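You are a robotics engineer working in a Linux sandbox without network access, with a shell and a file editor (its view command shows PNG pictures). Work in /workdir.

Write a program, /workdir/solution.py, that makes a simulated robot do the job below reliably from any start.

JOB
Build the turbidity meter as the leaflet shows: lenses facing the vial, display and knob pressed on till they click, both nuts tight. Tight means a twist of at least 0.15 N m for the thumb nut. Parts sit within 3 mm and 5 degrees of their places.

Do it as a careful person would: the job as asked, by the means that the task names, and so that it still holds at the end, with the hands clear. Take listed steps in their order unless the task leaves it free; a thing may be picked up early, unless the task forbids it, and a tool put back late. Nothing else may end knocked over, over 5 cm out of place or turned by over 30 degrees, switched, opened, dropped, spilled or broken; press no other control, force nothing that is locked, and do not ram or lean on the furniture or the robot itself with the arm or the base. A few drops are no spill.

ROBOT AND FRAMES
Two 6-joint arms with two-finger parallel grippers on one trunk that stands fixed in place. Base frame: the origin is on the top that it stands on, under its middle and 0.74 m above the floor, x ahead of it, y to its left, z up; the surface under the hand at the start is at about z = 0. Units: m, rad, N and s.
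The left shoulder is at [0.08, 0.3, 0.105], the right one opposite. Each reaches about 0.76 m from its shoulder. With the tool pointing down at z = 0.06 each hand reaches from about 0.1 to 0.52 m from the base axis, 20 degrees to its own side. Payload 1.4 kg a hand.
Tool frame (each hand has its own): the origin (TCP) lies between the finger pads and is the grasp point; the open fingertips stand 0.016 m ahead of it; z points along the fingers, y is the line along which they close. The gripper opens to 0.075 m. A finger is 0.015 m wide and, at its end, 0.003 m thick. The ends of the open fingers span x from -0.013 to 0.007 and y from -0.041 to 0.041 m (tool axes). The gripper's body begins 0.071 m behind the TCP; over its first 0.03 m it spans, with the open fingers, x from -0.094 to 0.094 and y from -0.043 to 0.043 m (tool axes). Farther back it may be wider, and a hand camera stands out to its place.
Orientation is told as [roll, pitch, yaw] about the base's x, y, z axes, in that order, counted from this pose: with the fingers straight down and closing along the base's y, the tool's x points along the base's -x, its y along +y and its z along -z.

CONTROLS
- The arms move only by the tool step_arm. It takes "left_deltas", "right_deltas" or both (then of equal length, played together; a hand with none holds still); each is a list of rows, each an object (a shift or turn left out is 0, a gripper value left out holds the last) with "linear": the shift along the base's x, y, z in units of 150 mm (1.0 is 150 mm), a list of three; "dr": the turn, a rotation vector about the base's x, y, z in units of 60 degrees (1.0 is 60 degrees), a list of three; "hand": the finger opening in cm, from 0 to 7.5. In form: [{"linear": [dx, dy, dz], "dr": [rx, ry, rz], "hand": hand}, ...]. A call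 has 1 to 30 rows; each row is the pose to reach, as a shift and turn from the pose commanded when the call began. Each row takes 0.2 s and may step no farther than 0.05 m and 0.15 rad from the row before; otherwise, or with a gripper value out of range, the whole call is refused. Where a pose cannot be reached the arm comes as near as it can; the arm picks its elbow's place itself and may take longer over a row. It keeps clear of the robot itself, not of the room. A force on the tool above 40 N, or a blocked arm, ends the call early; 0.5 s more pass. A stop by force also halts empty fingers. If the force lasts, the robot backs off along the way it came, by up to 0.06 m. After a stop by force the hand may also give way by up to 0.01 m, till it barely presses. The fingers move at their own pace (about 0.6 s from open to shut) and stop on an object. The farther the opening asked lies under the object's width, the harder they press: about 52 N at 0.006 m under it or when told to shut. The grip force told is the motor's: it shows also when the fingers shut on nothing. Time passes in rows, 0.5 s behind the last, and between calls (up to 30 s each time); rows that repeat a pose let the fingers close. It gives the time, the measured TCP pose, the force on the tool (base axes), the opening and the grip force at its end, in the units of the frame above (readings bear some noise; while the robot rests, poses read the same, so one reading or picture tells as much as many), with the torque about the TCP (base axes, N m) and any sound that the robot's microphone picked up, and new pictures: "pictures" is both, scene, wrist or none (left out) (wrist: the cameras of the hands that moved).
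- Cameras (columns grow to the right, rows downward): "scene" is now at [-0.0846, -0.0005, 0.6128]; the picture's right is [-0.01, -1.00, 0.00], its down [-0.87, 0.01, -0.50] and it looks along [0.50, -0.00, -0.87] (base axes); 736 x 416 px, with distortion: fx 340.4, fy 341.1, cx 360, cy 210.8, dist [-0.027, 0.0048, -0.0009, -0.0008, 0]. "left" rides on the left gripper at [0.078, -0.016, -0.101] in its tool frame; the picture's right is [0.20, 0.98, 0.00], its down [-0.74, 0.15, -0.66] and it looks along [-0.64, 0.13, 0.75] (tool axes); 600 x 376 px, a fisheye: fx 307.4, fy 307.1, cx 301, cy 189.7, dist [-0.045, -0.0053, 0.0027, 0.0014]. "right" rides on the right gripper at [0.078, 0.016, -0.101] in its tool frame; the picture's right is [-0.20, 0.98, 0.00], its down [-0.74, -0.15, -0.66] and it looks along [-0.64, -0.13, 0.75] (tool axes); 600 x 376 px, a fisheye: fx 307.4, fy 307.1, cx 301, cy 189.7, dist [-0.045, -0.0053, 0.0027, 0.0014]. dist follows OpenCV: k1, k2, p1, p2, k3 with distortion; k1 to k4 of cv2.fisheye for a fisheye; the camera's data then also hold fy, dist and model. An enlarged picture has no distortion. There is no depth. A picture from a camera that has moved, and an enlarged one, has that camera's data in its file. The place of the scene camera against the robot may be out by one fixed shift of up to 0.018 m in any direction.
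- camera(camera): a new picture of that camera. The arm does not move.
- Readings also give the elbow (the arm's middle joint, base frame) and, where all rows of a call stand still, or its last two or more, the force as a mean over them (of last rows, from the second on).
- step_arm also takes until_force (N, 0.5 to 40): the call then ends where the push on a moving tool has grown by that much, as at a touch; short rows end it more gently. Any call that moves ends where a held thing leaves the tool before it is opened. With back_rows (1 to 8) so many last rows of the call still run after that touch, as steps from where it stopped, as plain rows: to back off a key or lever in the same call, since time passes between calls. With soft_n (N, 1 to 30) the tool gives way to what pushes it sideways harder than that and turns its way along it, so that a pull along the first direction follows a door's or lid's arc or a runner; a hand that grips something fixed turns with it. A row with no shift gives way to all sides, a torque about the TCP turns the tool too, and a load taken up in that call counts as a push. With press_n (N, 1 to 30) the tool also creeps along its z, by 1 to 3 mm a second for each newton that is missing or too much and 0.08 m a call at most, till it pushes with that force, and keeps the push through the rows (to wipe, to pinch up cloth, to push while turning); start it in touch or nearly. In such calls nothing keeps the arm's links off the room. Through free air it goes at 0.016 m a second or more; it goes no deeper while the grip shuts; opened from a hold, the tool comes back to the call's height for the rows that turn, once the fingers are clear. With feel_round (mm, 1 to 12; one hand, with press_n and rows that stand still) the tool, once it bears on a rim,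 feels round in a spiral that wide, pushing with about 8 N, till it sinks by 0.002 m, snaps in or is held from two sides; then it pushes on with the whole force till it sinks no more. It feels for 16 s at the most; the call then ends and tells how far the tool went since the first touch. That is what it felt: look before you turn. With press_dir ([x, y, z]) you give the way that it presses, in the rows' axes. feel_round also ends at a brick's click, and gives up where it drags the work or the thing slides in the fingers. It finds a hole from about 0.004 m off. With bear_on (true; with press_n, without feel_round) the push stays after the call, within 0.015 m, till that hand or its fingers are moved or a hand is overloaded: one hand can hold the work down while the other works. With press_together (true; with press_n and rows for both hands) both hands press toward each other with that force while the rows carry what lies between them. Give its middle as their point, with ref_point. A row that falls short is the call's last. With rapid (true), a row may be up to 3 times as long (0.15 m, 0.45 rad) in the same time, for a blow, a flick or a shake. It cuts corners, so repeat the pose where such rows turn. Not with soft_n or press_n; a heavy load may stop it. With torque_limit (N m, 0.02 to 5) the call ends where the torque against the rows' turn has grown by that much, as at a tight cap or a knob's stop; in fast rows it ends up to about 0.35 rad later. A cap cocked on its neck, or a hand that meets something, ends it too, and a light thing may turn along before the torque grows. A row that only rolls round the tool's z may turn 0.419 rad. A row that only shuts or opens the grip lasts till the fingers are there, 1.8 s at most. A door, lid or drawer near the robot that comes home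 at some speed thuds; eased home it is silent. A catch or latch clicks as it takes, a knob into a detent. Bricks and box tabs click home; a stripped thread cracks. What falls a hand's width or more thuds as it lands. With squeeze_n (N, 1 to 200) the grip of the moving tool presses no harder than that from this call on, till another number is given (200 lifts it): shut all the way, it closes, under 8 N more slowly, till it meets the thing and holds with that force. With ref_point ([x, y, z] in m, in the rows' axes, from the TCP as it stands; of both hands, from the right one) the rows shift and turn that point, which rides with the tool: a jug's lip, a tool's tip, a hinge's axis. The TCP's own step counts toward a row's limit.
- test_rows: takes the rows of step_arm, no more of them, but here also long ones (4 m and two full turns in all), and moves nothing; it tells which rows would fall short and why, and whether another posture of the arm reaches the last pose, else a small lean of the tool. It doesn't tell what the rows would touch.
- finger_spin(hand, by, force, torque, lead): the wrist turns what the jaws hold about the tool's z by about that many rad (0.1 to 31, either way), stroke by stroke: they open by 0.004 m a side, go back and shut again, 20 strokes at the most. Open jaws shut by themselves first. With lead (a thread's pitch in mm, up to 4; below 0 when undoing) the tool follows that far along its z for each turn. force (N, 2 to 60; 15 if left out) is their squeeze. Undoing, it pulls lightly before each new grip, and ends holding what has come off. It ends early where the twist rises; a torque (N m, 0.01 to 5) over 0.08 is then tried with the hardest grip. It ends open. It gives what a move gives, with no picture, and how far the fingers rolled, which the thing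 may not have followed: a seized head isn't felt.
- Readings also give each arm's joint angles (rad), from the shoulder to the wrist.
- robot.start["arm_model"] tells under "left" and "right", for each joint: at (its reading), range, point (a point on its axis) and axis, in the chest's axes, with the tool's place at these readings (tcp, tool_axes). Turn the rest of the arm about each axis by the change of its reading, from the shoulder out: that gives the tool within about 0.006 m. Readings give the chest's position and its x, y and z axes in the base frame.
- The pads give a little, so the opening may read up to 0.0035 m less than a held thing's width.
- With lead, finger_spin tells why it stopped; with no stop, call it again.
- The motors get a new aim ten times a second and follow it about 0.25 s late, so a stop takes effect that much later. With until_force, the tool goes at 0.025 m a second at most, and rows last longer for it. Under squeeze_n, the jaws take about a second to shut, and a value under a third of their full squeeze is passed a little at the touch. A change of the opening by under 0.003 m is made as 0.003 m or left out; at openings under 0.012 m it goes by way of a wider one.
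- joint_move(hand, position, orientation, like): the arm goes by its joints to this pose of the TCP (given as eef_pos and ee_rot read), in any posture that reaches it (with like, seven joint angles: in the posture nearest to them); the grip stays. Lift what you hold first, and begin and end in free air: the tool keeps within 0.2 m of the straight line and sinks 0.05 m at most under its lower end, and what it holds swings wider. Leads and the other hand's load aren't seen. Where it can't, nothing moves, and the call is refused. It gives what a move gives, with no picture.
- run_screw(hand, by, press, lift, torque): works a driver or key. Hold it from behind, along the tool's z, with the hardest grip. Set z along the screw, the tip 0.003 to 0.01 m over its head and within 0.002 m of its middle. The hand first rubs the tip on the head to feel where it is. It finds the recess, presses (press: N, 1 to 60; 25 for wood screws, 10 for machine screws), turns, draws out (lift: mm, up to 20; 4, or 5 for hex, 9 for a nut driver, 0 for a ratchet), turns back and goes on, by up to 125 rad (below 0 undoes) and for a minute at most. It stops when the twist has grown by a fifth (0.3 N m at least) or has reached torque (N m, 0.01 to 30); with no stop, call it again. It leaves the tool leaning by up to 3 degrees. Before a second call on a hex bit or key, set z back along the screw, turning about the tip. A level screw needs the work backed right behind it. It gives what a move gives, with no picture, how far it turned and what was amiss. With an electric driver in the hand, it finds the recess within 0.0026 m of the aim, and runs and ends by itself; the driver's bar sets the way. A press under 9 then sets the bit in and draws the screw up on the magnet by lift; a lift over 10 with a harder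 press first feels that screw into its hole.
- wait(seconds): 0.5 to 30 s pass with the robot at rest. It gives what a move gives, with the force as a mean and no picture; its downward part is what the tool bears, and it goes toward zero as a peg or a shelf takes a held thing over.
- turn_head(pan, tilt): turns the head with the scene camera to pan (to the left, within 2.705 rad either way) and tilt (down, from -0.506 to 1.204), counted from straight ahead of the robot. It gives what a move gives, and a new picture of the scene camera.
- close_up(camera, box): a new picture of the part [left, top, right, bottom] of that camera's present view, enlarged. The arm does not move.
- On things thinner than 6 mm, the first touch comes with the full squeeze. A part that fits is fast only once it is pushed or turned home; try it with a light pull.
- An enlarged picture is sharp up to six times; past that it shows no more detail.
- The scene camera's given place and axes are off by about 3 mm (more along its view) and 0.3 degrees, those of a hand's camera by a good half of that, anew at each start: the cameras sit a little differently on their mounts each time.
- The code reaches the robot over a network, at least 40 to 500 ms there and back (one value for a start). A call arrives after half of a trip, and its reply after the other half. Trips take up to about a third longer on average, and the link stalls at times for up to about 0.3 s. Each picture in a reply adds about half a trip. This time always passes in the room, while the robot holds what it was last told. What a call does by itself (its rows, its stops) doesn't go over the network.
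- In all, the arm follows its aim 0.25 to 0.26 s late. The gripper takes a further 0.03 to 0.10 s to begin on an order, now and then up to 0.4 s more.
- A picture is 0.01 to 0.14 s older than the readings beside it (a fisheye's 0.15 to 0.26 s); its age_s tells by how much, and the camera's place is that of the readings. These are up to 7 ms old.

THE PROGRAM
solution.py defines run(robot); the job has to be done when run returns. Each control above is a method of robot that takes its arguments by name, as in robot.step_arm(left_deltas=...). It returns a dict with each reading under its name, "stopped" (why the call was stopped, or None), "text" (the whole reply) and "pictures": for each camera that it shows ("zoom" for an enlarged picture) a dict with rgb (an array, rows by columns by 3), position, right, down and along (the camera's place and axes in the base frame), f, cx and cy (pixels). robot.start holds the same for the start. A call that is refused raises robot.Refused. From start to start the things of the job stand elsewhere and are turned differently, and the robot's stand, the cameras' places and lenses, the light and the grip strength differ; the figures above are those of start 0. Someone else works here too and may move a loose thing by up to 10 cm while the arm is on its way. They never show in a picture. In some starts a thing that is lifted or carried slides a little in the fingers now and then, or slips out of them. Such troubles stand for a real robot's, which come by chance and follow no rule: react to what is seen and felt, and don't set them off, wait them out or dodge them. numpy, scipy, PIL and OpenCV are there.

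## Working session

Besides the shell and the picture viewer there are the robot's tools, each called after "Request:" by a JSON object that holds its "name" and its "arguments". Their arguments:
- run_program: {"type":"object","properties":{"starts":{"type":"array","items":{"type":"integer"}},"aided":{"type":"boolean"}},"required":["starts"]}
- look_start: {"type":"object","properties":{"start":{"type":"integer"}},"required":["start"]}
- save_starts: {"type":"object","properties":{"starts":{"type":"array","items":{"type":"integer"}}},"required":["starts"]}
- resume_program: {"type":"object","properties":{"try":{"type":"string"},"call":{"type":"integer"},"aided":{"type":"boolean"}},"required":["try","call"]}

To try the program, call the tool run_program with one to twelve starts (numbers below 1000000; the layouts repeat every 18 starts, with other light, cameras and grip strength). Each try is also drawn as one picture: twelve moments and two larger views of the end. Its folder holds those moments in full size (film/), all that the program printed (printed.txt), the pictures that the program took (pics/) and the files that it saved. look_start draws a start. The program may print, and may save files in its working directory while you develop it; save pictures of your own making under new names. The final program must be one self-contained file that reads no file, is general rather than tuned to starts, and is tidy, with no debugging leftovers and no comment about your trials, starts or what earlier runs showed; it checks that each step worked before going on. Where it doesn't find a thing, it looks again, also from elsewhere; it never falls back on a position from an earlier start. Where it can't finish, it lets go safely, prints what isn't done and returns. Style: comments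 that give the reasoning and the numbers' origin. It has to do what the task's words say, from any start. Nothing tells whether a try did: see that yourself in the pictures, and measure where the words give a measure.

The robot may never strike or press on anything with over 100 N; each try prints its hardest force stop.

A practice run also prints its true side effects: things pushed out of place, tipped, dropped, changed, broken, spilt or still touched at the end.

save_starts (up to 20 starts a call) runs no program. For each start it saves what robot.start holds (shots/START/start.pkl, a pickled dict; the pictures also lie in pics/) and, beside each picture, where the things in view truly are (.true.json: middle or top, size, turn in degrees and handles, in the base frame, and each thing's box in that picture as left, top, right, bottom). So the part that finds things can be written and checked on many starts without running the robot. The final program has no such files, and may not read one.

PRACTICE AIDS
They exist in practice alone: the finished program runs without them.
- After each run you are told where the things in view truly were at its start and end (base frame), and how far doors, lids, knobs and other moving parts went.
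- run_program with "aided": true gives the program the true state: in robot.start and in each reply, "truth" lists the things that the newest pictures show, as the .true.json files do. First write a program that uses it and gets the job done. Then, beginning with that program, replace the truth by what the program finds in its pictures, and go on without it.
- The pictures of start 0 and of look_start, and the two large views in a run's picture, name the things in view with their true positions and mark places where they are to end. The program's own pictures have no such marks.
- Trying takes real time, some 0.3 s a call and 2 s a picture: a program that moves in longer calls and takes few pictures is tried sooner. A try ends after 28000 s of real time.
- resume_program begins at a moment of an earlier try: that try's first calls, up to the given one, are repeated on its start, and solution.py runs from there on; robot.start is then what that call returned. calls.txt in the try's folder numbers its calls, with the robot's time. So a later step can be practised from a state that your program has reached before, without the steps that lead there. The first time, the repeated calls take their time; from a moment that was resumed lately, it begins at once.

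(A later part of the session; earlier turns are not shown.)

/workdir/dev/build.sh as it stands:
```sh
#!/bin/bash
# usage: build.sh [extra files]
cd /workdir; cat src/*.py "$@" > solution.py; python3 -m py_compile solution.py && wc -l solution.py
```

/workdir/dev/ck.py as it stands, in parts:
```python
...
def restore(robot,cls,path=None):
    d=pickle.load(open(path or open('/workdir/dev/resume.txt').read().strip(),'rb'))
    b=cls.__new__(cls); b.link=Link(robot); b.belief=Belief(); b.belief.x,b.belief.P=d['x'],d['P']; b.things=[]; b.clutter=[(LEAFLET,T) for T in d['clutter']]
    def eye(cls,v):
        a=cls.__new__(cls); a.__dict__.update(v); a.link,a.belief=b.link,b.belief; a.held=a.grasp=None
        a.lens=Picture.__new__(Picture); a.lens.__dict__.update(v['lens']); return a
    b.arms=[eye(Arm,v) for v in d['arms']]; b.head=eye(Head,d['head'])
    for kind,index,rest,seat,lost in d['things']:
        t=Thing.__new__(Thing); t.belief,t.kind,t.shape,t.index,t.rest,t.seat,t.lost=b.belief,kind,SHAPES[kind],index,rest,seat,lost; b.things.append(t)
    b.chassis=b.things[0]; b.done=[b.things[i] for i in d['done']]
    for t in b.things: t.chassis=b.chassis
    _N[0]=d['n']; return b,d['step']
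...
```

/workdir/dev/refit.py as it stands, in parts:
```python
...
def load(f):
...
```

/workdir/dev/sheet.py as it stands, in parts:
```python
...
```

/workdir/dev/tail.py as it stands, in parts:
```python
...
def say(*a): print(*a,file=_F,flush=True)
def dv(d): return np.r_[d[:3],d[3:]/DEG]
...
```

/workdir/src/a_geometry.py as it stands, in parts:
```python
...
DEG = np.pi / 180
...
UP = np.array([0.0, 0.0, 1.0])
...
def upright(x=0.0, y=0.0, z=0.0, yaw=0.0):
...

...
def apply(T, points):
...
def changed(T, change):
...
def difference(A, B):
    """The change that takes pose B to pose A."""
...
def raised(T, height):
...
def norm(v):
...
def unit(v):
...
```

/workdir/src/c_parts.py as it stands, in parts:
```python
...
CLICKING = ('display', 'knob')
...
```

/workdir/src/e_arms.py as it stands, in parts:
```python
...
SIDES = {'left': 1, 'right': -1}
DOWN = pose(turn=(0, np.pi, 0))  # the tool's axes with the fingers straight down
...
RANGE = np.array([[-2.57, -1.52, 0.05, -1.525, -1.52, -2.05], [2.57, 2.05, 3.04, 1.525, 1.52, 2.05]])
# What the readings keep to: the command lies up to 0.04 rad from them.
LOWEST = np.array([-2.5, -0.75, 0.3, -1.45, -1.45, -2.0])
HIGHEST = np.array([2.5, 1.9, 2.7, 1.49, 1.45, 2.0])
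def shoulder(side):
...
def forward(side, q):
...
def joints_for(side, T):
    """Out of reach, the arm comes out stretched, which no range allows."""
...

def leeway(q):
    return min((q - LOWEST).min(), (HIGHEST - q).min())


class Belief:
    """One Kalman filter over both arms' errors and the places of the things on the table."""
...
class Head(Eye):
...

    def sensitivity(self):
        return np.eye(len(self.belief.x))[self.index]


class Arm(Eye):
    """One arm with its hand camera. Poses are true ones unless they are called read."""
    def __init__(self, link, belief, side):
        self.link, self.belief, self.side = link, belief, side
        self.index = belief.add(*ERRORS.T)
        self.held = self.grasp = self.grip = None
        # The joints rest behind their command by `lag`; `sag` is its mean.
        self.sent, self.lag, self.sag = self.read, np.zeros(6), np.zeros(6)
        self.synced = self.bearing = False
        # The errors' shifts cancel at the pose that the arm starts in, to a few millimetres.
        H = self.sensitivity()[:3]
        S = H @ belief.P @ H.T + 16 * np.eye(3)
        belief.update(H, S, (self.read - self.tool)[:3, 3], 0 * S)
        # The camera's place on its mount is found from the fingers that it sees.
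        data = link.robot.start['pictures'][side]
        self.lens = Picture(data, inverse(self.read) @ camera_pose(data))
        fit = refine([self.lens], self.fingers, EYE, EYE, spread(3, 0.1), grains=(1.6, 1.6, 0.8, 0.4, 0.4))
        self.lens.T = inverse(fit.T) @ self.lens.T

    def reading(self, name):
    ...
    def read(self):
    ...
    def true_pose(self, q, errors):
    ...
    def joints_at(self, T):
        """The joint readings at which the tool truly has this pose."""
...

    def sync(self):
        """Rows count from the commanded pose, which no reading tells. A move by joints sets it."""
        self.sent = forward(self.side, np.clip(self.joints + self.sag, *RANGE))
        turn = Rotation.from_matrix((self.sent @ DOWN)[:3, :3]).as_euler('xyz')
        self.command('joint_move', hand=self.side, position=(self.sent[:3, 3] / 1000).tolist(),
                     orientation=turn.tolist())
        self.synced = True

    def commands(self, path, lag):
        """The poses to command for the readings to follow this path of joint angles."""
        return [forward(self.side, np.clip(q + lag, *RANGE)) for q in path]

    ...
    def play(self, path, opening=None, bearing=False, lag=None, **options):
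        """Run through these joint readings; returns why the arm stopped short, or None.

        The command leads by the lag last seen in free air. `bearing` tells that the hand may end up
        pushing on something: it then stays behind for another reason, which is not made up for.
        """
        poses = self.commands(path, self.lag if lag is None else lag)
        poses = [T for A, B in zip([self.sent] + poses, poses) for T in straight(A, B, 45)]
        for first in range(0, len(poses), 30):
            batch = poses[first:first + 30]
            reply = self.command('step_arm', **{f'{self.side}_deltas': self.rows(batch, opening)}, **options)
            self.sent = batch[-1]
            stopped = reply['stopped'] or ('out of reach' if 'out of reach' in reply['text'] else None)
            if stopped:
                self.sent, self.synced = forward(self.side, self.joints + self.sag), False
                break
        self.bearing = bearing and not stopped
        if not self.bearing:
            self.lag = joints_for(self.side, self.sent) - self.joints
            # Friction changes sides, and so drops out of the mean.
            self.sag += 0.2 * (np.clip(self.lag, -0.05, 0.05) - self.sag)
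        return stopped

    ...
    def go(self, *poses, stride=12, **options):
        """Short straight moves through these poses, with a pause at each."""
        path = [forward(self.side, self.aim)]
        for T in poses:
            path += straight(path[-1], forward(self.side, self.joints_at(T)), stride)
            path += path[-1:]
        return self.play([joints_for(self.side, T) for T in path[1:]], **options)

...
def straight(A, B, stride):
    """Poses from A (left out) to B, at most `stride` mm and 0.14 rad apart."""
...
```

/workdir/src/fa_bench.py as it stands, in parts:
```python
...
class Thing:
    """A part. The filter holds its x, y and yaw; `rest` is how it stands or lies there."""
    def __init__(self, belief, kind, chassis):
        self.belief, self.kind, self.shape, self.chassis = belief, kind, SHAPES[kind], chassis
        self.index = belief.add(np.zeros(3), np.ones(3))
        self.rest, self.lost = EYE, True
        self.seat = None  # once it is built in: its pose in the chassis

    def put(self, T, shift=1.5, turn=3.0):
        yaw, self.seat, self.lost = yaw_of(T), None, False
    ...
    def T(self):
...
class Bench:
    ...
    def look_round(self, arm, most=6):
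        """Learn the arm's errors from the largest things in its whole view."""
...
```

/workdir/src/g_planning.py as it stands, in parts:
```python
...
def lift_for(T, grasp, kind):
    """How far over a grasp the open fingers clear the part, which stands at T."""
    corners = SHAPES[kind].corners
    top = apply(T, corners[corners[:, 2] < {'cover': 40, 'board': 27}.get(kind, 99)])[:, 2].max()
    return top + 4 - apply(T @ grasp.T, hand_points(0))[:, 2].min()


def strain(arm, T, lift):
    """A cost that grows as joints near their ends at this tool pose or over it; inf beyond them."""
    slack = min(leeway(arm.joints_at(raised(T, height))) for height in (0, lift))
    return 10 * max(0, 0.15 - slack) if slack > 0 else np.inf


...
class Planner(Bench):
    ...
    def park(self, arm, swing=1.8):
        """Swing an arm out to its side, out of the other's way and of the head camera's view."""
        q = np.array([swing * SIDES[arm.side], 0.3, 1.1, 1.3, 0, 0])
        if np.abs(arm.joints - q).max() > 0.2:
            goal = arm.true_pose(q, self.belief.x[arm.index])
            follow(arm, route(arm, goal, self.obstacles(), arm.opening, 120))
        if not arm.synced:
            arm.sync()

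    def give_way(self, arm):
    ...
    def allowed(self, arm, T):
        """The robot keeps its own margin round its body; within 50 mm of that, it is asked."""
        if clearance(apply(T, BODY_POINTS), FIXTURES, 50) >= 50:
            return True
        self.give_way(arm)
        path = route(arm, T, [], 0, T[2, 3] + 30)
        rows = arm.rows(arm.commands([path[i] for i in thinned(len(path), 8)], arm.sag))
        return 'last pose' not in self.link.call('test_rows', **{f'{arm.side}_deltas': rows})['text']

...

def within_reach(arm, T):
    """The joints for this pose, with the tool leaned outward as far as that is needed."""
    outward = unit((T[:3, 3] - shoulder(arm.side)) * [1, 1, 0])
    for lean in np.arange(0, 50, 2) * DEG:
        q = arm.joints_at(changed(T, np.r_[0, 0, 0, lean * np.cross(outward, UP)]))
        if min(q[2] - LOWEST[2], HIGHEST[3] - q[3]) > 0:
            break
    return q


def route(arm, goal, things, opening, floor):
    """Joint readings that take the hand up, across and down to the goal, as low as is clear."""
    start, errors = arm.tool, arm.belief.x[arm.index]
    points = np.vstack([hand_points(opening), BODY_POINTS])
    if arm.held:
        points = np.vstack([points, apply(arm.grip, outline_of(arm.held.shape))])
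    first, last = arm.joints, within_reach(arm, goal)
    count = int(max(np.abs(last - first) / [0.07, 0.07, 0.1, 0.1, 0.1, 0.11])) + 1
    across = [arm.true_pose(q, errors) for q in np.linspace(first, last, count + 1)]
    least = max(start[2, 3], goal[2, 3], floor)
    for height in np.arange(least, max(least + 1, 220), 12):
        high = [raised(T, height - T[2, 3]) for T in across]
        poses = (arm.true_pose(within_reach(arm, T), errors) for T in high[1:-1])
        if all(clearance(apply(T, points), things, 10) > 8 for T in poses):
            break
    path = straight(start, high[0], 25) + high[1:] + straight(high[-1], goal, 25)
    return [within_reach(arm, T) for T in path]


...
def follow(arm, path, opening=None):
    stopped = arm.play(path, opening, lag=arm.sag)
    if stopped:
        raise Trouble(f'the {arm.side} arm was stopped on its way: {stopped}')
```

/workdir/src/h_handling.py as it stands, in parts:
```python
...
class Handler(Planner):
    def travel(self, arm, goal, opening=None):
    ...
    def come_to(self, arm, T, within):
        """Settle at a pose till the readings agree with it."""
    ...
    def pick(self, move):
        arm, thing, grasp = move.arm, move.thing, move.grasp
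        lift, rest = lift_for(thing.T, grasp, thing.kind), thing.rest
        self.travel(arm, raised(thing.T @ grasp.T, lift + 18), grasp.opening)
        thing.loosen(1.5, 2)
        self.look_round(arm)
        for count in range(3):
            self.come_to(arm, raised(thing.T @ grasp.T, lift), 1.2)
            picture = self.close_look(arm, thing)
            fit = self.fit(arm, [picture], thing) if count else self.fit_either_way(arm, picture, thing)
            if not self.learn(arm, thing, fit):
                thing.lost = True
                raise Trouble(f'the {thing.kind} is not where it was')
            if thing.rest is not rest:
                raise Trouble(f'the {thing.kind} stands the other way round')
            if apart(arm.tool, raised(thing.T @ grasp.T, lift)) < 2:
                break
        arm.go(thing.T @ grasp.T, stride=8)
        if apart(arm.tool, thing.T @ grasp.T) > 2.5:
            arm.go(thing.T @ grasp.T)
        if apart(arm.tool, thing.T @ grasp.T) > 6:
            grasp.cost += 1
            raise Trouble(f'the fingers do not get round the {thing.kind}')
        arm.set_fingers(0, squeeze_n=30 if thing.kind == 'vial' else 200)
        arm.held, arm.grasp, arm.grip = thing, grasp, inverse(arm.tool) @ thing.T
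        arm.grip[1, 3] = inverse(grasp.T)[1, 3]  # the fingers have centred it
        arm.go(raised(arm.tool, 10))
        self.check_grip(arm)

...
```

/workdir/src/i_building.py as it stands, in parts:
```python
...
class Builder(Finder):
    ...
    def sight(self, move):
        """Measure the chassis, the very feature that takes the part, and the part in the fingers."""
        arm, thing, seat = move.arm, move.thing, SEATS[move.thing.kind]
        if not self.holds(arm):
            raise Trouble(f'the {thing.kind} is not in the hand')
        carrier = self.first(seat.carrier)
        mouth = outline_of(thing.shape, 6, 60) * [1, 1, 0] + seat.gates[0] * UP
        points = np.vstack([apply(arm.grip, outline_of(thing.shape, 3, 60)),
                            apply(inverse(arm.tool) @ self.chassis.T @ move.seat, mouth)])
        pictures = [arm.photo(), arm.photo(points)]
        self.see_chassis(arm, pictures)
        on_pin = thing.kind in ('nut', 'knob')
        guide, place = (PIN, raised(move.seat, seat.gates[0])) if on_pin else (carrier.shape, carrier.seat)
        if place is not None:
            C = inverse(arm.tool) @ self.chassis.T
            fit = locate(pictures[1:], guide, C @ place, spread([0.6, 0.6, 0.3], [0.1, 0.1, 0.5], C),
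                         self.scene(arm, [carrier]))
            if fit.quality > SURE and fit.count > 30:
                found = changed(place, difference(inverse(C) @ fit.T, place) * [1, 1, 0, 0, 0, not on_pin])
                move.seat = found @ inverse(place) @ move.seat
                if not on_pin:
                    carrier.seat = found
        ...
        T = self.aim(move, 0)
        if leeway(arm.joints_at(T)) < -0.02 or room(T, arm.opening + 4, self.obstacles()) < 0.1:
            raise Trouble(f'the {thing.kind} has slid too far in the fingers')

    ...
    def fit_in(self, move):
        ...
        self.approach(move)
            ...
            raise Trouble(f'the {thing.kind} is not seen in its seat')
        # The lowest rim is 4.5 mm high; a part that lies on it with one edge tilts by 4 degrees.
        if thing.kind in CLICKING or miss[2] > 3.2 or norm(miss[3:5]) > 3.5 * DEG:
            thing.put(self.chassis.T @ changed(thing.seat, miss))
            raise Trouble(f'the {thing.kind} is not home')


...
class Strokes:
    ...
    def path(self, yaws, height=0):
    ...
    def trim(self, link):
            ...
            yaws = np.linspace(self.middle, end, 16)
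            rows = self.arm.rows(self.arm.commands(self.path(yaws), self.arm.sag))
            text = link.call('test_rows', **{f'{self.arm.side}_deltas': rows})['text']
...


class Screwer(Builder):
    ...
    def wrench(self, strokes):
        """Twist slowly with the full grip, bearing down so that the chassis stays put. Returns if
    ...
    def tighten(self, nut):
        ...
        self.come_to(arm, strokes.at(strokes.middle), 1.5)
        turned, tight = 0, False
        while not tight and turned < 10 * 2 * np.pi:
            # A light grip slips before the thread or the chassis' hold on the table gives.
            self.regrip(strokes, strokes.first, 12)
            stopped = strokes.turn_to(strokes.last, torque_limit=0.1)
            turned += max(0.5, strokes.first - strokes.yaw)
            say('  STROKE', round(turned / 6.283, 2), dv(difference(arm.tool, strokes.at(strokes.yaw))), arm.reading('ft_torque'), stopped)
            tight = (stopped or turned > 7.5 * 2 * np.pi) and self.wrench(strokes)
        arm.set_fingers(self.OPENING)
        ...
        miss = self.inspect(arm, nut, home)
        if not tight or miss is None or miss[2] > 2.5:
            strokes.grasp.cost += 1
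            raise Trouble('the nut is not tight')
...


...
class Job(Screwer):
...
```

```bash
cd /workdir; for s in 0 2; do echo == $s; grep -E "SYNC|PARK|AFTER|WAIT|GO|TEXT" runs/019_start$s/log.txt | tr -s ' ' | cut -c1-160 | head -42; done
```

```text
== 0
SYNC [0. 0. 0. 0. 0. 0.] lag [ 0. 0. 0. -0. 0. 0.] t: 1.9 | left_eef_pos: [0.397, 0.2963, 0.1083] | left_ee_rot: [-0.005, 0.025, 0.0] | left_wrist_force: [0.3, 
SYNC [0. 0. 0. 0. 0. 0.] lag [ 0. -0. 0. -0. -0. -0.] t: 2.7 | left_eef_pos: [0.397, 0.2963, 0.1083] | left_ee_rot: [-0.005, 0.025, 0.0] | left_wrist_force: [0.
PARK lag [-1.8 -8.6 9.9 -7.7 1.1 -2. ] sag [-0.4 -1.7 2. -1.5 0.2 -0.4]
AFTER [-0.8 -0.5 2. 5.6 -2.8 -0.1] lag [ 0.5 10.1 -11.1 4.4 -4.3 0.2] q [ 1. 0.8 0.8 1.4 0. -0.7]
 GO [28.9 44.7 -2.6 10.7 -7. 0. ] lag [ 0.6 27. -44.4 119.1 -1.8 1.1]
 GO [39. 59.9 -0.5 13.9 -9. 0. ] lag [ 1.5 -1.3 12.8 140.5 0.6 1.4]
 GO [26.2 42. -8.4 9.5 -6.1 0.1] lag [ 0.5 1.6 -16.3 102.7 0.9 1.5]
PARK lag [ 2.5 -3.4 -7.7 4.4 -4. -3.3] sag [ 0.7 2.4 -7.3 20.3 -1. -0.2]
AFTER [-1.1 -4.1 3.1 5.1 -2.4 -0. ] lag [ 5.3 15.9 -19.6 12.3 -6.5 -3.8] q [ 1. 0.8 0.8 1.4 0. -0.7]
 GO [30.5 47.3 -2.1 11.2 -7.4 0.1] lag [ 4.9 28.1 -42.4 125.3 -2.8 -3.9]
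 GO [35.3 56.9 -6.3 12.6 -8.1 0.3] lag [ 2.8 -11.6 16.3 122.3 -0.8 -4.5]
 GO [29.2 43.6 -3.4 10.4 -6.6 -0.2] lag [ 5.4 -4.5 -1.4 106. -0.4 -2. ]
PARK lag [-0.7 -0.3 -8.3 7. -0.1 -0.3] sag [-0.1 -0.1 -1.7 1.4 -0. -0.1]
AFTER [-0.3 -1. 3.7 -0.4 -0.1 -0.3] lag [ 1.7 3.7 8.8 -5.7 1.7 3.1] q [-1. 0.5 1.3 1.3 -0. 0.4]
 GO [-0.6 1.1 -1.8 -0. 0.1 0.2] lag [ 0.1 7.9 -4.9 3.3 3.8 1.6]
 GO [ 0.1 0.2 -1.1 0.3 0.2 0.2] lag [-0.8 2.1 -1.7 -0.1 4. -0.5]
 GO [ 0.3 0.1 -1. 0.4 -0.1 0.1] lag [ 0.3 -3.6 2.5 -3.4 -0.6 -2.6]
PARK lag [ 0.8 -9.6 11.6 -7.9 -1.1 -0.8] sag [ 0.2 -1.1 2.2 -1.8 0.7 -0.2]
AFTER [-0.7 -0.4 2.6 -0.4 -0.1 -0.1] lag [ 1.7 6.1 3.1 -2.9 2.4 0.3] q [-1. 0.5 1.3 1.3 -0. 0.5]
 GO [ 0.2 -0.2 0.1 -0.2 -0.1 -0.1] lag [1.7 8.6 0.7 1. 2.3 1.2]
 GO [ 0.6 0.9 -1.7 0.3 0.3 0.1] lag [-1.3 2.8 1.5 -0.8 3. 3.2]
 GO [ 0.3 -0.4 -1.9 0.2 -0.1 0.1] lag [ 0.3 -1.2 0. 3.4 -1.2 0.5]
PARK lag [ -0. 1.2 -10.5 4.2 -4. -3. ] sag [ 2.4 3. -8.6 28. -2.1 -2.3]
AFTER [-3.2 -1.8 4.6 -0.5 0.8 -0.1] lag [ 2.6 4.2 5.7 -3. -1. -1.5] q [0.5 0.1 1.8 1.3 0. 0.4]
 GO [-0.4 -0.6 -0.2 -0.2 0.2 0.1] lag [ 3. 2.5 6. -6. 0.6 -2.8]
 GO [-0.6 -0.2 -0.2 -0.2 0.2 0.1] lag [ 2.3 0.4 6.8 -9.4 1.2 -3.1]
 GO [-0. 0.7 -1.4 0. -0.1 0.1] lag [-0.7 0.1 1.8 -2.2 2. -2. ]
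PARK lag [-5.1 -8.1 -0.3 -0.3 2.3 -3.3] sag [ 0.5 0. -0.6 6.7 0.2 -2.5]
AFTER [-0. -1. 1.7 -0. 0. -0.5] lag [ 4. 1.4 4.8 -0.4 1. 2. ] q [0.5 0.1 1.8 1.2 0. 0.4]
 GO [-1.5 -0.8 -1.4 -0.2 0.2 -0. ] lag [ 3.9 2.5 -2.8 1.4 1.6 2.1]
 GO [-0.6 0.1 -0.6 -0.1 0.2 -0. ] lag [ 2.9 1.3 -4.3 1.1 1.3 3.1]
 GO [ 1.2 0.5 0.2 -0. 0. -0.1] lag [ 3. -3.8 2.2 -0.6 2.1 4. ]
PARK lag [-2.5 -7.5 3.2 -4.7 -0.8 -3.2] sag [ 1.2 -1.6 0.3 1.4 0.7 -0.1]
AFTER [-0.8 -0.5 1.7 0.2 -0. 0.1] lag [ 0.7 7. -6.7 3.8 -1.2 -0.6] q [1.1 0.7 1. 1.5 0. 0.1]
 GO [ 0.3 -1.2 -1.2 -0.3 0.4 -0.2] lag [ 4.3 1.9 -4.4 -1.7 -4.6 -1.1]
 GO [ 0.5 1.2 -1.2 -0. -0.2 0.1] lag [ 2.8 -3.1 -0.2 0.6 -2.1 -1.6]
 GO [ 0. 1. -1.2 -0.1 -0.1 0.1] lag [ 0.6 -8.5 4.1 1. 0.6 -0.4]
PARK lag [ 1.1 -14.2 19.3 -12.8 -2.9 -5.5] sag [ 1.6 -4.3 3.6 -1.7 -1.1 -1.5]
AFTER [ 1.8 -0.4 2.7 0.6 -0.3 -0.2] lag [ 6.3 5.1 0.7 2.8 -1.8 -3.3] q [1.1 0.7 1. 1.5 0. 0.1]
 GO [-1.1 -0.5 0.2 -0.4 0.3 -0.1] lag [ 5.4 -0.1 8.8 -8.1 -3.2 -1.3]
 GO [-0.3 -1.1 -2. -0.5 0.2 0.1] lag [ 5.3 -5.5 8.2 -11.8 -1.5 -2.1]
 GO [-0.9 1.6 -2. -0. -0.2 0.2] lag [ 0.5 -8.7 5.9 -5. 1.1 -0.4]
== 2
SYNC [0. 0.1 0. 0. 0. 0. ] lag [-0.3 0. -0. 0. -0. 0.3] t: 3.0 | left_eef_pos: [0.3944, 0.2979, 0.1041] | left_ee_rot: [0.003, 0.035, 0.002] | left_wrist_force:
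SYNC [0. 0. 0. 0. 0. 0.] lag [ 0. -0. 0. -0. -0. -0.] t: 4.2 | left_eef_pos: [0.3944, 0.2979, 0.1041] | left_ee_rot: [0.003, 0.035, 0.002] | left_wrist_force: [
PARK lag [-1.3 -9.5 9.1 -5.1 -1. 2.1] sag [-0.3 -1.9 1.8 -1. -0.2 0.4]
AFTER [ 3.4 3.4 2.6 6.7 -3.5 0. ] lag [ 3.4 6. -1.4 20.9 -4.8 -3. ] q [ 1. 0.8 0.8 1.4 0. -0.7]
 GO [38.3 60.6 2.9 14.9 -9.3 0.2] lag [ 3.6 33.3 -41.5 201. -6.4 -3.2]
 GO [ 45.3 71.8 -2.5 16.4 -10.7 0.1] lag [ 1.7 22.9 -36.3 229.9 -1.3 -1.6]
 GO [ 47.7 74.8 -5.6 16.8 -10.9 0.1] lag [ 1.1 -7.4 -6.5 232.2 1.9 -0.3]
PARK lag [ -3.3 -22.4 28.6 -13.1 3.8 6. ] sag [ 0.3 0.5 -3.7 18.3 -0.2 0.5]
AFTER [ 2.3 3. 1.8 6.4 -3.3 0.2] lag [ 2.2 5.7 -5.1 35.5 -4.6 -4.8] q [ 1. 0.8 0.8 1.4 0. -0.7]
 GO [37.6 56.5 6.9 14.5 -9.4 -0.1] lag [ 4.6 53. -66.4 196.8 -2.4 -3. ]
 GO [ 47.1 74. -19.3 15.7 -10.2 0.2] lag [ 3.5 5. -53.6 243.2 1.2 -2.9]
 GO [ 45.1 73.1 -14.1 16.1 -10.3 0.1] lag [ 0.8 0.2 -105.6 273.7 3.4 0.3]
PARK lag [ 1.8 -5.2 5.6 -7.9 -3.2 -2.6] sag [ 0.4 -1. 1.1 -1.6 -0.6 -0.5]
AFTER [ 1.1 -1.5 2.8 -0.3 -0.2 -0.1] lag [ 0.4 -3. 16.3 -8.6 -0.7 0.4] q [-1. 0.5 1.3 1.3 -0. 0.5]
 GO [ 0.2 0.9 -2.6 0.2 0.1 0.1] lag [-1.3 -5.2 8.9 -3.1 -1.3 0.1]
 GO [-1.2 0.3 -2.5 0.2 0.3 -0.2] lag [ 0.2 -7.4 1.5 1.5 0.7 1.5]
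 GO [-0.3 1.3 -1.1 0.1 0.1 -0.1] lag [-1.1 -4.3 -7.5 5.9 1. 3.8]
PARK lag [ -2. -11.3 9.6 -8.8 1.3 -0.2] sag [-0.5 -5. 3.5 -2.2 0.1 0.6]
AFTER [ 0.6 1.1 1.6 -0.2 -0.4 -0.2] lag [-1.9 4.3 -2.3 1.5 -2.6 5.1] q [-1. 0.5 1.3 1.3 -0. 0.4]
 GO [-0.2 -0.5 1. -0.1 0. -0.1] lag [-1.6 4.6 1.5 -0.9 -0.5 5.7]
 GO [ 0. -0.3 -0.2 -0.1 0. -0.1] lag [-2. 4.9 0.6 1.4 1.6 7. ]
 GO [-0.2 0.1 -0.9 0.1 0.1 0.3] lag [-2.4 4.4 -2.2 3.4 1.9 1.4]
PARK lag [ 0. -5.5 -0.5 -1.3 -1. -3.3] sag [ 1.3 5.3 -21.3 28.2 -0.2 -1.5]
AFTER [-1.1 -0.3 5.5 -0.3 0.3 -0.1] lag [-0.6 4.9 -0.1 0.3 2.6 1.5] q [0.5 0.1 1.8 1.3 0. 0.4]
 GO [-0.5 -0. 0.2 0.1 0.1 0.1] lag [ 0.3 5.8 0.1 -1.8 -0.7 -1.5]
 GO [-0.1 -0.2 -0.7 0.1 0.2 0.1] lag [ 2.3 4.3 -0.9 -1.3 -3.6 -5.4]
 GO [ 0. -0.1 -0.9 0.1 0.2 0.1] lag [ 4. 2.2 -1.9 -0. -6.5 -9.2]
PARK lag [ -4.1 -16.1 12.9 -9.9 -0.2 0.1] sag [ 0.5 0.4 -4.8 6.9 -1.5 -2.7]
AFTER [-0.5 0. 2.3 -0.1 -0.3 -0.1] lag [-2.4 6.8 -2.2 2.4 2.6 1.3] q [0.5 0.1 1.8 1.2 0. 0.4]
 GO [-0.1 -0.3 1. -0.3 0.1 -0.2] lag [-2.9 4.8 3.6 -4.8 5.9 4.9]
 GO [-0.7 0.3 -1.2 0.1 0.4 -0. ] lag [-2.1 1.1 2.3 -4.8 1.2 4. ]
 GO [-0.1 0.6 -1.2 0.1 0.2 -0.1] lag [-2.2 -2.2 1.4 -2.5 -1.7 5.1]
PARK lag [-3.7 -8.7 2. -0.5 -1.2 -1.8] sag [-1.7 -0.7 -0.4 0.9 -0. 0.7]
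AFTER [ 3.9 4.5 1. 1.6 -0.8 -0.2] lag [ 1.6 6.7 -3.6 27.9 0.1 1.5] q [1.1 0.7 1. 1.4 0. 0.1]
 GO [-3.6 -5.5 -0.8 -1.7 1. -0.1] lag [ 1.2 -1.1 -0.2 -2. -2.4 2.9]
 GO [ 0.5 -0.5 -1.9 -0.3 0.2 0.2] lag [ 2.6 -6.5 0.5 -3.2 -3.1 -1.5]
 GO [-0. -0.4 -1.2 -0.3 0.1 0.2] lag [ 2.2 -9.9 0.7 -4.8 -1.9 -4. ]
PARK lag [ -1.6 -10.6 10.8 -5.2 -0.7 0.8] sag [ 0.1 -4.4 1.9 0.1 -1.1 -0. ]
AFTER [ 2.6 4.2 1.7 1.6 -0.8 -0.2] lag [ 1.4 7.3 -5.5 27.2 -2. 1.7] q [1.1 0.7 1. 1.4 0. 0.1]
 GO [-3. -5.3 2.2 -1.4 0.6 0.2] lag [-0.2 5.3 1.5 -4.7 -0.2 -0.7]
 GO [ 0.4 -0.4 -0.7 -0.2 0. 0.1] lag [ 0.5 1.9 3.9 -7.4 0.9 -2.3]
 GO [ 0.6 -0.1 -3. -0.2 0. 0.1] lag [ 1.2 -1.7 -2.4 -0.3 1.8 -3.9]
```

```bash
cd /workdir; sed -n 3,22p runs/019_start2/log.txt | tr -s ' '| cut -c1-200; ls runs/019_start2/film; head -14 runs/019_start2/calls.txt
```

```text
#3 t=4 join r n=0 [ 398.2 -296.9 123.2] F [-0.2 0.3 -0.1] Tz -0.04 w 75.0 0.0 {'position': [0.39820000000000005, -0.2969, 0.12320000000000002], 'orientation': [0.003, 0.011999999999999567, 6.505213034
SYNC [0. 0. 0. 0. 0. 0.] lag [ 0. -0. 0. -0. -0. -0.] t: 4.2 | left_eef_pos: [0.3944, 0.2979, 0.1041] | left_ee_rot: [0.003, 0.035, 0.002] | left_wrist_force: [0.4, 0.3, -1.0] | left_ft_torque: [-0.02
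#4 t=11 step r n=30 [ -27.5 -683. 221.3] F [-0.7 -3. 2.6] Tz -0.04 w 75.0 0.1 
#5 t=13 step r n=1 [ -28.6 -683.2 220.7] F [ 0.6 -0.9 0.1] Tz -0.02 w 75.0 0.1 
PARK lag [-1.3 -9.5 9.1 -5.1 -1. 2.1] sag [-0.3 -1.9 1.8 -1. -0.2 0.4]
#6 t=20 step l n=30 [ -2.3 684.2 221.4] F [ 0. -0.8 -0.2] Tz 0.04 w 75.0 0.0 
#7 t=21 step l n=2 [-28.7 681.5 221.1] F [-0.7 1.3 1.1] Tz 0.02 w 75.0 0.0 
#8 t=28 step r n=30 [ 493. -198.5 215. ] F [2. 0.7 2. ] Tz 0.01 w 75.0 0.0 
#9 t=33 step r n=17 [282.7 104.6 95.7] F [1.5 3.1 1.3] Tz 0.01 w 75.0 0.0 
AFTER [ 3.4 3.4 2.6 6.7 -3.5 0. ] lag [ 3.4 6. -1.4 20.9 -4.8 -3. ] q [ 1. 0.8 0.8 1.4 0. -0.7]
#10 t=34 step r n=3 [317.5 161.9 82.3] F [-2.6 -4.7 -2.5] Tz 0.03 w 75.0 0.0 
 GO [38.3 60.6 2.9 14.9 -9.3 0.2] lag [ 3.6 33.3 -41.5 201. -6.4 -3.2]
#11 t=37 step r n=8 [324.5 173.1 77.2] F [-2.7 -4. -2.3] Tz 0.01 w 75.0 0.0 
 GO [ 45.3 71.8 -2.5 16.4 -10.7 0.1] lag [ 1.7 22.9 -36.3 229.9 -1.3 -1.6]
#12 t=40 step r n=9 [326.9 176.1 74.1] F [-0.2 0. -1.4] Tz -0.04 w 75.0 0.1 
 GO [ 47.7 74.8 -5.6 16.8 -10.9 0.1] lag [ 1.1 -7.4 -6.5 232.2 1.9 -0.3]
#13 t=47 step r n=30 [ 481.3 -552.8 213.3] F [ 3.4 -1.9 0.5] Tz -0.07 w 75.0 0.0 
#14 t=52 step r n=19 [ -27.8 -681.7 220.6] F [-0.2 -0.7 0.7] Tz -0.03 w 75.0 0.2 
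PARK lag [ -3.3 -22.4 28.6 -13.1 3.8 6. ] sag [ 0.3 0.5 -3.7 18.3 -0.2 0.5]
#15 t=59 step r n=30 [ 496.8 -174.3 220.9] F [ 2.7 -0.5 0.6] Tz 0.03 w 75.0 0.1 
00_0s.png
01_20s.png
02_34s.png
03_59s.png
04_78s.png
05_96s.png
06_117s.png
07_145s.png
08_184s.png
09_223s.png
10_254s.png
11_283s.png
1 1.5 s turn_head
2 3.0 s joint_move
3 4.2 s joint_move
4 11.3 s step_arm
5 12.6 s step_arm
6 19.8 s step_arm
7 21.2 s step_arm
8 28.4 s step_arm
9 32.9 s step_arm
10 34.5 s step_arm
11 37.1 s step_arm
12 39.9 s step_arm
13 47.1 s step_arm
14 51.9 s step_arm
```

```bash
cd /workdir; python3 - <<'E'
p='src/e_arms.py'; s=open(p).read()
a=s.index("    def sync(self):"); b=s.index("    def commands(self")
s=s[:a]+s[b:]
s=s.replace("""                self.sent, self.synced = forward(self.side, self.joints + self.sag), False
""","""                self.sent = self.read
""")
s=s.replace("""            # Friction changes sides, and so drops out of the mean.
            self.sag += 0.2 * (np.clip(self.lag, -0.05, 0.05) - self.sag)
""","")
s=s.replace("""        # The joints rest behind their command by `lag`; `sag` is its mean.
        self.sent, self.lag, self.sag = self.read, np.zeros(6), np.zeros(6)
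        self.synced = self.bearing = False
""","""        # Rows count from the pose last `sent`; friction leaves the joints behind it by `lag`.
        self.sent, self.lag, self.bearing = self.read, np.zeros(6), False
""")
s=s.replace("def commands(self, path, lag):","def commands(self, path, lag=0):")
open(p,'w').write(s)
for p in ('src/g_planning.py','src/i_building.py'):
    s=open(p).read()
    s=s.replace("""        if not arm.synced:
            arm.sync()
""","").replace("lag=arm.sag","lag=0").replace(", arm.sag))","))").replace(", self.arm.sag))","))")
    open(p,'w').write(s)
E
cat > dev/e9.py <<'E'
def run(robot):
    job=Job(robot)
    np.set_printoptions(precision=3)
    for arm in job.arms:
        job.give_way(arm)
        for base in ([0,0.5,1.2,0,0,0],[-1.0*SIDES[arm.side],0.75,0.8,0,0,-0.7]):
            for p in (1.3,1.4,1.45,1.48,1.5,1.52):
                q=np.array(base,float); q[3]=p; arm.play([q,q],lag=0)
                say('Q',q,'read',arm.joints,'told',arm.reading('joint angles'))
        job.park(arm)
    arm=job.arms[1]; goal=upright(280,100,90,0.3)@DOWN; job.travel(arm,goal); say('at',arm.joints,'aim',arm.aim,'want',arm.joints_at(raised(goal,-15)))
    arm.go(raised(goal,-15)); say('at',arm.joints,'sent',joints_for('right',arm.sent),arm.reading('joint angles'))
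E
dev/build.sh dev/tail.py dev/e9.py
```

```text
2065 solution.py
```

Request:
{"name": "run_program", "arguments": {"starts": [2], "aided": true}}

```text
start 2: the program ran to its end; ended at 88 s after 34 calls; force stops 0; side effects: none; picture: runs/020_start2/film.png
truly, at the start (base frame, m): meter chassis middle [0.252, -0.018, 0.032], turned 22.0 degrees; optics block middle [0.173, 0.249, 0.01], turned 110.0 degrees; lamp card middle [0.36, 0.083, 0.017], turned -115.0 degrees; beam sensor card middle [0.333, 0.127, 0.017], turned -113.0 degrees; scatter sensor card middle [0.354, 0.217, 0.017], turned -108.0 degrees; main board middle [0.245, -0.477, 0.025], turned -4.0 degrees; battery pack middle [0.362, -0.189, 0.011], turned 2.0 degrees; meter cover middle [0.44, -0.002, 0.023], turned -97.0 degrees; measuring vial middle [0.178, 0.116, 0.031], turned -26.0 degrees; light hood middle [0.452, 0.206, 0.017], turned -105.0 degrees; display module middle [0.44, -0.267, 0.007], turned 66.0 degrees; thumb nut middle [0.227, -0.149, 0.009], turned 134.0 degrees; thumb nut middle [0.46, -0.21, 0.009], turned -141.0 degrees; reading knob middle [0.271, -0.184, 0.009], turned 101.0 degrees; knurled rotor nut middle [0.37, -0.555, 0.007], turned 90.0 degrees; rotor plate middle [0.28, -0.57, 0.004], turned -95.0 degrees
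truly, at the end (base frame, m): meter chassis middle [0.252, -0.018, 0.032], turned 22.0 degrees; optics block middle [0.173, 0.249, 0.01], turned 110.0 degrees; lamp card middle [0.36, 0.083, 0.017], turned -115.0 degrees; beam sensor card middle [0.333, 0.127, 0.017], turned -113.0 degrees; scatter sensor card middle [0.354, 0.217, 0.017], turned -108.0 degrees; main board middle [0.245, -0.477, 0.025], turned -4.0 degrees; battery pack middle [0.362, -0.189, 0.011], turned 2.0 degrees; meter cover middle [0.44, -0.002, 0.023], turned -97.0 degrees; measuring vial middle [0.178, 0.116, 0.031], turned -26.0 degrees; light hood middle [0.452, 0.206, 0.017], turned -105.0 degrees; display module middle [0.44, -0.267, 0.007], turned 66.0 degrees; thumb nut middle [0.227, -0.149, 0.009], turned 134.0 degrees; thumb nut middle [0.46, -0.21, 0.009], turned -141.0 degrees; meter leaflet middle [0.611, -0.029, 0.133], turned -91.0 degrees
```

```bash
cd /workdir; grep -E "^Q|^at|TEXT" runs/020_start2/log.txt | tr -s ' ' | cut -c1-200
```

```text
Q [0. 0.5 1.2 1.3 0. 0. ] read [-0.005 0.504 1.196 1.301 -0.001 0.007] told [0.005, 0.503, 0.0, 1.197, 1.299, 1.571, 0.007]
Q [0. 0.5 1.2 1.4 0. 0. ] read [-0.005 0.505 1.197 1.398 0.002 0.007] told [0.005, 0.504, 0.0, 1.199, 1.396, 1.573, 0.005]
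Q [0. 0.5 1.2 1.45 0. 0. ] read [-0.005 0.505 1.195 1.451 0.002 0.005] told [0.005, 0.504, 0.0, 1.197, 1.449, 1.573, 0.005]
Q [0. 0.5 1.2 1.48 0. 0. ] read [-0.005 0.503 1.2 1.475 0.003 0.007] told [0.005, 0.503, 0.0, 1.201, 1.475, 1.574, 0.005]
Q [0. 0.5 1.2 1.5 0. 0. ] read [-0.005 0.502 1.206 1.488 0.003 0.007] told [0.005, 0.503, 0.0, 1.206, 1.487, 1.574, 0.005]
Q [0. 0.5 1.2 1.52 0. 0. ] read [-0.003 0.503 1.202 1.515 0.003 0.005] told [0.003, 0.503, 0.0, 1.204, 1.515, 1.574, 0.005]
Q [-1. 0.75 0.8 1.3 0. -0.7 ] read [-0.993 0.741 0.818 1.285 -0.002 -0.7 ] told [0.993, 0.738, 0.0, 0.822, 1.281, 1.567, -0.7]
Q [-1. 0.75 0.8 1.4 0. -0.7 ] read [-0.995 0.749 0.806 1.392 -0.002 -0.703] told [0.995, 0.749, 0.0, 0.806, 1.393, 1.569, -0.703]
Q [-1. 0.75 0.8 1.45 0. -0.7 ] read [-0.996 0.748 0.807 1.446 -0. -0.704] told [0.995, 0.749, 0.0, 0.805, 1.449, 1.571, -0.705]
Q [-1. 0.75 0.8 1.48 0. -0.7 ] read [-0.997 0.753 0.795 1.482 -0. -0.704] told [0.997, 0.752, 0.0, 0.796, 1.482, 1.571, -0.705]
Q [-1. 0.75 0.8 1.5 0. -0.7 ] read [-0.997 0.752 0.8 1.494 0.001 -0.704] told [0.997, 0.752, 0.0, 0.798, 1.496, 1.571, -0.703]
Q [-1. 0.75 0.8 1.52 0. -0.7 ] read [-0.996 0.751 0.796 1.52 0.001 -0.704] told [0.997, 0.752, 0.0, 0.794, 1.522, 1.573, -0.705]
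Q [0. 0.5 1.2 1.3 0. 0. ] read [ 0.001 0.5 1.201 1.291 -0.005 -0.006] told [0.0, 0.499, 0.0, 1.201, 1.292, 1.574, 0.005]
Q [0. 0.5 1.2 1.4 0. 0. ] read [-0. 0.506 1.192 1.398 -0. -0.004] told [0.0, 0.506, 0.0, 1.192, 1.398, 1.571, 0.003]
Q [0. 0.5 1.2 1.45 0. 0. ] read [ 0.002 0.506 1.198 1.441 -0.002 -0.002] told [0.002, 0.506, 0.0, 1.199, 1.442, 1.573, 0.002]
Q [0. 0.5 1.2 1.48 0. 0. ] read [-0.001 0.505 1.198 1.443 -0.002 -0.001] told [0.0, 0.504, 0.0, 1.199, 1.442, 1.573, 0.002]
Q [0. 0.5 1.2 1.5 0. 0. ] read [ 0. 0.505 1.199 1.443 -0.002 -0.002] told [0.0, 0.504, 0.0, 1.199, 1.443, 1.573, 0.002]
Q [0. 0.5 1.2 1.52 0. 0. ] read [ 0.001 0.506 1.197 1.446 -0.002 -0.003] told [0.002, 0.504, 0.0, 1.199, 1.443, 1.573, 0.002]
Q [ 1. 0.75 0.8 1.3 0. -0.7 ] read [ 1. 0.731 0.83 1.281 0.003 -0.702] told [1.0, 0.731, 0.0, 0.829, 1.281, 1.569, 0.703]
Q [ 1. 0.75 0.8 1.4 0. -0.7 ] read [ 1.002 0.735 0.824 1.383 -0.001 -0.702] told [1.002, 0.737, 0.0, 0.822, 1.384, 1.571, 0.702]
Q [ 1. 0.75 0.8 1.45 0. -0.7 ] read [ 1.002 0.75 0.802 1.419 0.004 -0.702] told [1.002, 0.752, 0.0, 0.799, 1.421, 1.567, 0.702]
Q [ 1. 0.75 0.8 1.48 0. -0.7 ] read [ 1.004 0.743 0.817 1.424 0.004 -0.701] told [1.004, 0.745, 0.0, 0.813, 1.426, 1.567, 0.702]
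Q [ 1. 0.75 0.8 1.5 0. -0.7 ] read [ 0.999 0.745 0.811 1.424 0.003 -0.701] told [1.0, 0.745, 0.0, 0.808, 1.426, 1.569, 0.702]
Q [ 1. 0.75 0.8 1.52 0. -0.7 ] read [ 0.999 0.748 0.811 1.431 0.004 -0.701] told [1.0, 0.745, 0.0, 0.815, 1.428, 1.567, 0.702]
at [ 0.998 0.828 0.777 1.404 0.023 -0.7 ] aim [ 0.998 0.828 0.777 1.404 0.023 -0.7 ] want [ 1.005 1.045 0.442 1.647 0.008 -0.705]
at [ 1.006 1.042 0.419 1.336 0.005 -0.705] sent [ 1.01 1.053 0.429 1.525 -0. -0.709] [1.007, 1.04, 0.0, 0.424, 1.333, 1.566, 0.705]
```

```bash
cd /workdir; cat > /tmp/t.py <<'E'
exec(open('/workdir/dev/dv.py').read())
np.set_printoptions(precision=3)
for ck in ('ck00','ck01','ck12'):
  d=pickle.load(open(f'/workdir/runs/017_start2/{ck}.pkl','rb'))
  a=Arm.__new__(Arm); a.side='right'; e=d['x'][d['arms'][1]['index']].copy(); e[13:]=0
  print(ck,e[:10]/DEG,e[10:13])
  for q in ([0,0.505,1.199,1.443,0,0],[1.0,0.745,0.811,1.424,0,-0.7],[1.006,1.042,0.419,1.336,0.005,-0.705]):
    print(q,joints_for('right',a.true_pose(np.array(q),e)))
for s in (0,2,8,12):
  d=pickle.load(open(sorted(glob.glob(f'/workdir/runs/017_start{s}/ck*.pkl'))[-1],'rb'))
  for i in (0,1): e=d['x'][d['arms'][i]['index']]; print(s,i,(e[:10]/DEG).round(1),e[10:13].round(1))
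E
python3 /tmp/t.py
```

```text
ck00 [ 0.066  0.135  0.13   5.228 -2.023  0.076 -0.278 -0.767 -0.086 -0.609] [22.964  4.606 -3.621]
[0, 0.505, 1.199, 1.443, 0, 0] [ 0.013  0.611  1.054  1.582 -0.036 -0.011]
[1.0, 0.745, 0.811, 1.424, 0, -0.7] [ 0.969  0.87   0.623  1.594 -0.043 -0.666]
[1.006, 1.042, 0.419, 1.336, 0.005, -0.705] [ 0.977  1.162  0.24   1.506 -0.033 -0.672]
ck01 [ 0.324  0.223  0.2    5.107 -1.693 -0.199 -0.372 -0.918 -0.199 -0.76 ] [24.307  1.278 -2.121]
[0, 0.505, 1.199, 1.443, 0, 0] [ 0.01   0.62   1.038  1.591 -0.033 -0.008]
[1.0, 0.745, 0.811, 1.424, 0, -0.7] [ 0.968  0.859  0.649  1.585 -0.041 -0.665]
[1.006, 1.042, 0.419, 1.336, 0.005, -0.705] [ 0.977  1.164  0.24   1.51  -0.029 -0.672]
ck12 [ 0.378  0.525 -0.257  5.87  -1.501 -0.054 -0.42  -0.55  -0.123 -1.226] [24.836  0.818 -5.848]
[0, 0.505, 1.199, 1.443, 0, 0] [ 0.009  0.619  1.039  1.59  -0.028 -0.004]
[1.0, 0.745, 0.811, 1.424, 0, -0.7] [ 0.97   0.851  0.667  1.576 -0.044 -0.663]
[1.006, 1.042, 0.419, 1.336, 0.005, -0.705] [ 0.978  1.165  0.24   1.51  -0.032 -0.668]
0 0 [ 0.4  0.1 -0.1 -0.2 -1.7 -0.8 -0.2 -0.6  0.  -1. ] [ 0.3  3.5 -1.3]
0 1 [ 0.1  0.2  0.1  3.2 -1.1  2.9 -0.3 -0.7 -0.  -0.5] [14.7  5.9  1.2]
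2 0 [-0.1  0.3 -0.6 -3.4  2.5 -0.4 -0.3 -0.5  0.3 -0.5] [-14.4  -8.5   2.2]
2 1 [ 0.4  0.5 -0.3  5.9 -1.5 -0.1 -0.4 -0.6 -0.1 -1.2] [24.8  0.8 -5.8]
8 0 [ 0.4  0.9  0.   1.1 -1.7  0.  -0.2 -0.2 -0.3 -1.2] [ 3.9  3.8 -2.3]
8 1 [-0.1  0.4 -0.2  2.9 -0.3 -2.1 -0.5 -0.3  0.3 -1.2] [ 9.9  0.5 -5.7]
12 0 [ 0.   0.7 -0.3  0.3 -0.4  2.7 -0.3 -0.5  0.3 -1.2] [ 1.1  2.3 -0.6]
12 1 [-0.1  0.3  0.  -1.5  0.1 -2.  -0.4 -0.5  0.  -1.3] [-6.6 -2.  -2.2]
```

```bash
cd /workdir; python3 - <<'E'
p='src/e_arms.py'; s=open(p).read()
s=s.replace('''def leeway(q):
    return min((q - LOWEST).min(), (HIGHEST - q).min())


''','')
s=s.replace('''    def sensitivity(self):
        """How the tool's true pose depends on the filter's state."""''','''    def slack(self, T):
        """How far each joint stays from its lower and its upper end. The robot holds the readings
        to the ranges, but the true joints meet their stops, too, 0.04 rad beyond them."""
        read, true = self.joints_at(T), joints_for(self.side, T)
        return np.minimum([read - LOWEST, HIGHEST - read], np.array([true - LOWEST, HIGHEST - true]) + 0.04)

    def within_reach(self, T):
        """The joints for this pose, with the tool leaned outward as far as elbow and wrist need it."""
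        outward = unit((T[:3, 3] - shoulder(self.side)) * [1, 1, 0])
        for lean in np.arange(0, 50) * DEG:
            leaned = changed(T, np.r_[0, 0, 0, lean * np.cross(outward, UP)])
            if self.slack(leaned)[[0, 1], [2, 3]].min() > -0.01:
                break
        return self.joints_at(leaned)

    def sensitivity(self):
        """How the tool's true pose depends on the filter's state."""''')
s=s.replace("path += straight(path[-1], forward(self.side, self.joints_at(T)), stride)","path += straight(path[-1], forward(self.side, self.within_reach(T)), stride)")
s=s.replace("""# What the readings keep to: the command lies up to 0.04 rad from them.
LOWEST = np.array([-2.5, -0.75, 0.3, -1.45, -1.45, -2.0])""","""# What the readings keep to: the command lies up to 0.03 rad from them, and the elbow stays bent.
LOWEST = np.array([-2.5, -0.75, 0.45, -1.45, -1.45, -2.0])""")
open(p,'w').write(s)

p='src/g_planning.py'; s=open(p).read()
a=s.index("def within_reach(arm, T):"); b=s.index("def route(")
s=s[:a]+s[b:]
s=s.replace("within_reach(arm, goal)","arm.within_reach(goal)").replace("within_reach(arm, T)","arm.within_reach(T)")
s=s.replace("slack = min(leeway(arm.joints_at(raised(T, height))) for height in (0, lift))","slack = min(arm.slack(raised(T, height)).min() for height in (0, lift))")
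s=s.replace("    return top + 4 - apply(","    return top + 5 - apply(")
open(p,'w').write(s)

p='src/h_handling.py'; s=open(p).read()
s=s.replace("""        self.look_round(arm)
        for count in range(3):
""","""        self.look_round(arm)
        # Sideways errors are taken out while the fingers are still well over the part.
        if norm(difference(arm.tool, raised(thing.T @ grasp.T, lift))[:2]) > 4:
            self.come_to(arm, raised(thing.T @ grasp.T, lift + 8), 4)
        for count in range(3):
""")
open(p,'w').write(s)

p='src/i_building.py'; s=open(p).read()
s=s.replace("if leeway(arm.joints_at(T)) < -0.02 or","if arm.slack(T).min() < -0.03 or")
s=s.replace("""        # The lowest rim is 4.5 mm high; a part that lies on it with one edge tilts by 4 degrees.
        if thing.kind in CLICKING or miss[2] > 3.2 or norm(miss[3:5]) > 3.5 * DEG:
""","""        # A part that is not home lies on the rim; with one edge on the lowest, it tilts by 4 degrees.
        high = miss[2] > 1 + (seat.gates[-1] - seat.rest) / 2
        if thing.kind in CLICKING or high or norm(miss[3:5]) > 3.5 * DEG:
""")
s=s.replace("""        turned, tight = 0, False
        while not tight and turned < 10 * 2 * np.pi:
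""","""        tight, limit = False, nut.turns + 10
        while not tight and nut.turns < limit:
""")
s=s.replace("""            turned += max(0.5, strokes.first - strokes.yaw)
            say('  STROKE', round(turned / 6.283, 2),""","""            nut.turns += max(0.5, strokes.first - strokes.yaw) / (2 * np.pi)
            say('  STROKE', round(nut.turns, 2),""")
s=s.replace("tight = (stopped or turned > 7.5 * 2 * np.pi) and self.wrench(strokes)","tight = (stopped or nut.turns > 7.5) and self.wrench(strokes)")
s=s.replace("""        if not tight or miss is None or miss[2] > 2.5:
""","""        # A picture tells its height to 1.5 mm; it has to bear out more if the turns were too few.
        if not tight or miss is None or miss[2] > (4.5 if nut.turns > 5.5 else 2):
""")
open(p,'w').write(s)
p='src/fa_bench.py'; s=open(p).read()
s=s.replace("""        self.seat = None  # once it is built in: its pose in the chassis
""","""        self.seat = None  # once it is built in: its pose in the chassis
        self.turns = 0  # how far a nut has been screwed on
""")
open(p,'w').write(s)
p='dev/ck.py'; s=open(p).read()
s=s.replace("t=Thing.__new__(Thing);","t=Thing.__new__(Thing); t.turns=0;")
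open(p,'w').write(s)
E
grep -n "leeway" src/*.py; grep -h END runs/017*/log.txt; dev/build.sh dev/tail.py dev/ck.py
cat > dev/sum.sh <<'E'
#!/bin/bash
# one line per try, plus its troubles
for d in /workdir/runs/$1_start*; do f=$d/log.txt
echo "$(basename $d) dips=$(grep -c DIP $f) strokes=$(grep -c STROKE $f) spots=$(grep -c '=====.*spot' $f) snaps=$(grep -c 'heard: snap' $f) $(grep END $f)"
grep -nE "TROUBLE|Traceback|Error|TEXT" $f | grep -vE "heard: snap$|torque grew" | cut -c1-${2:-170} | head -${3:-8}
done
E
chmod +x dev/sum.sh
```

```text
END ('lamp', 'beam', 'scatter', 'battery', 'board', 'display', 'cover', 'nut', 'nut', 'vial', 'knob', 'hood') cpu 303
END () cpu 100
END () cpu 88
END () cpu 88
2091 solution.py
```

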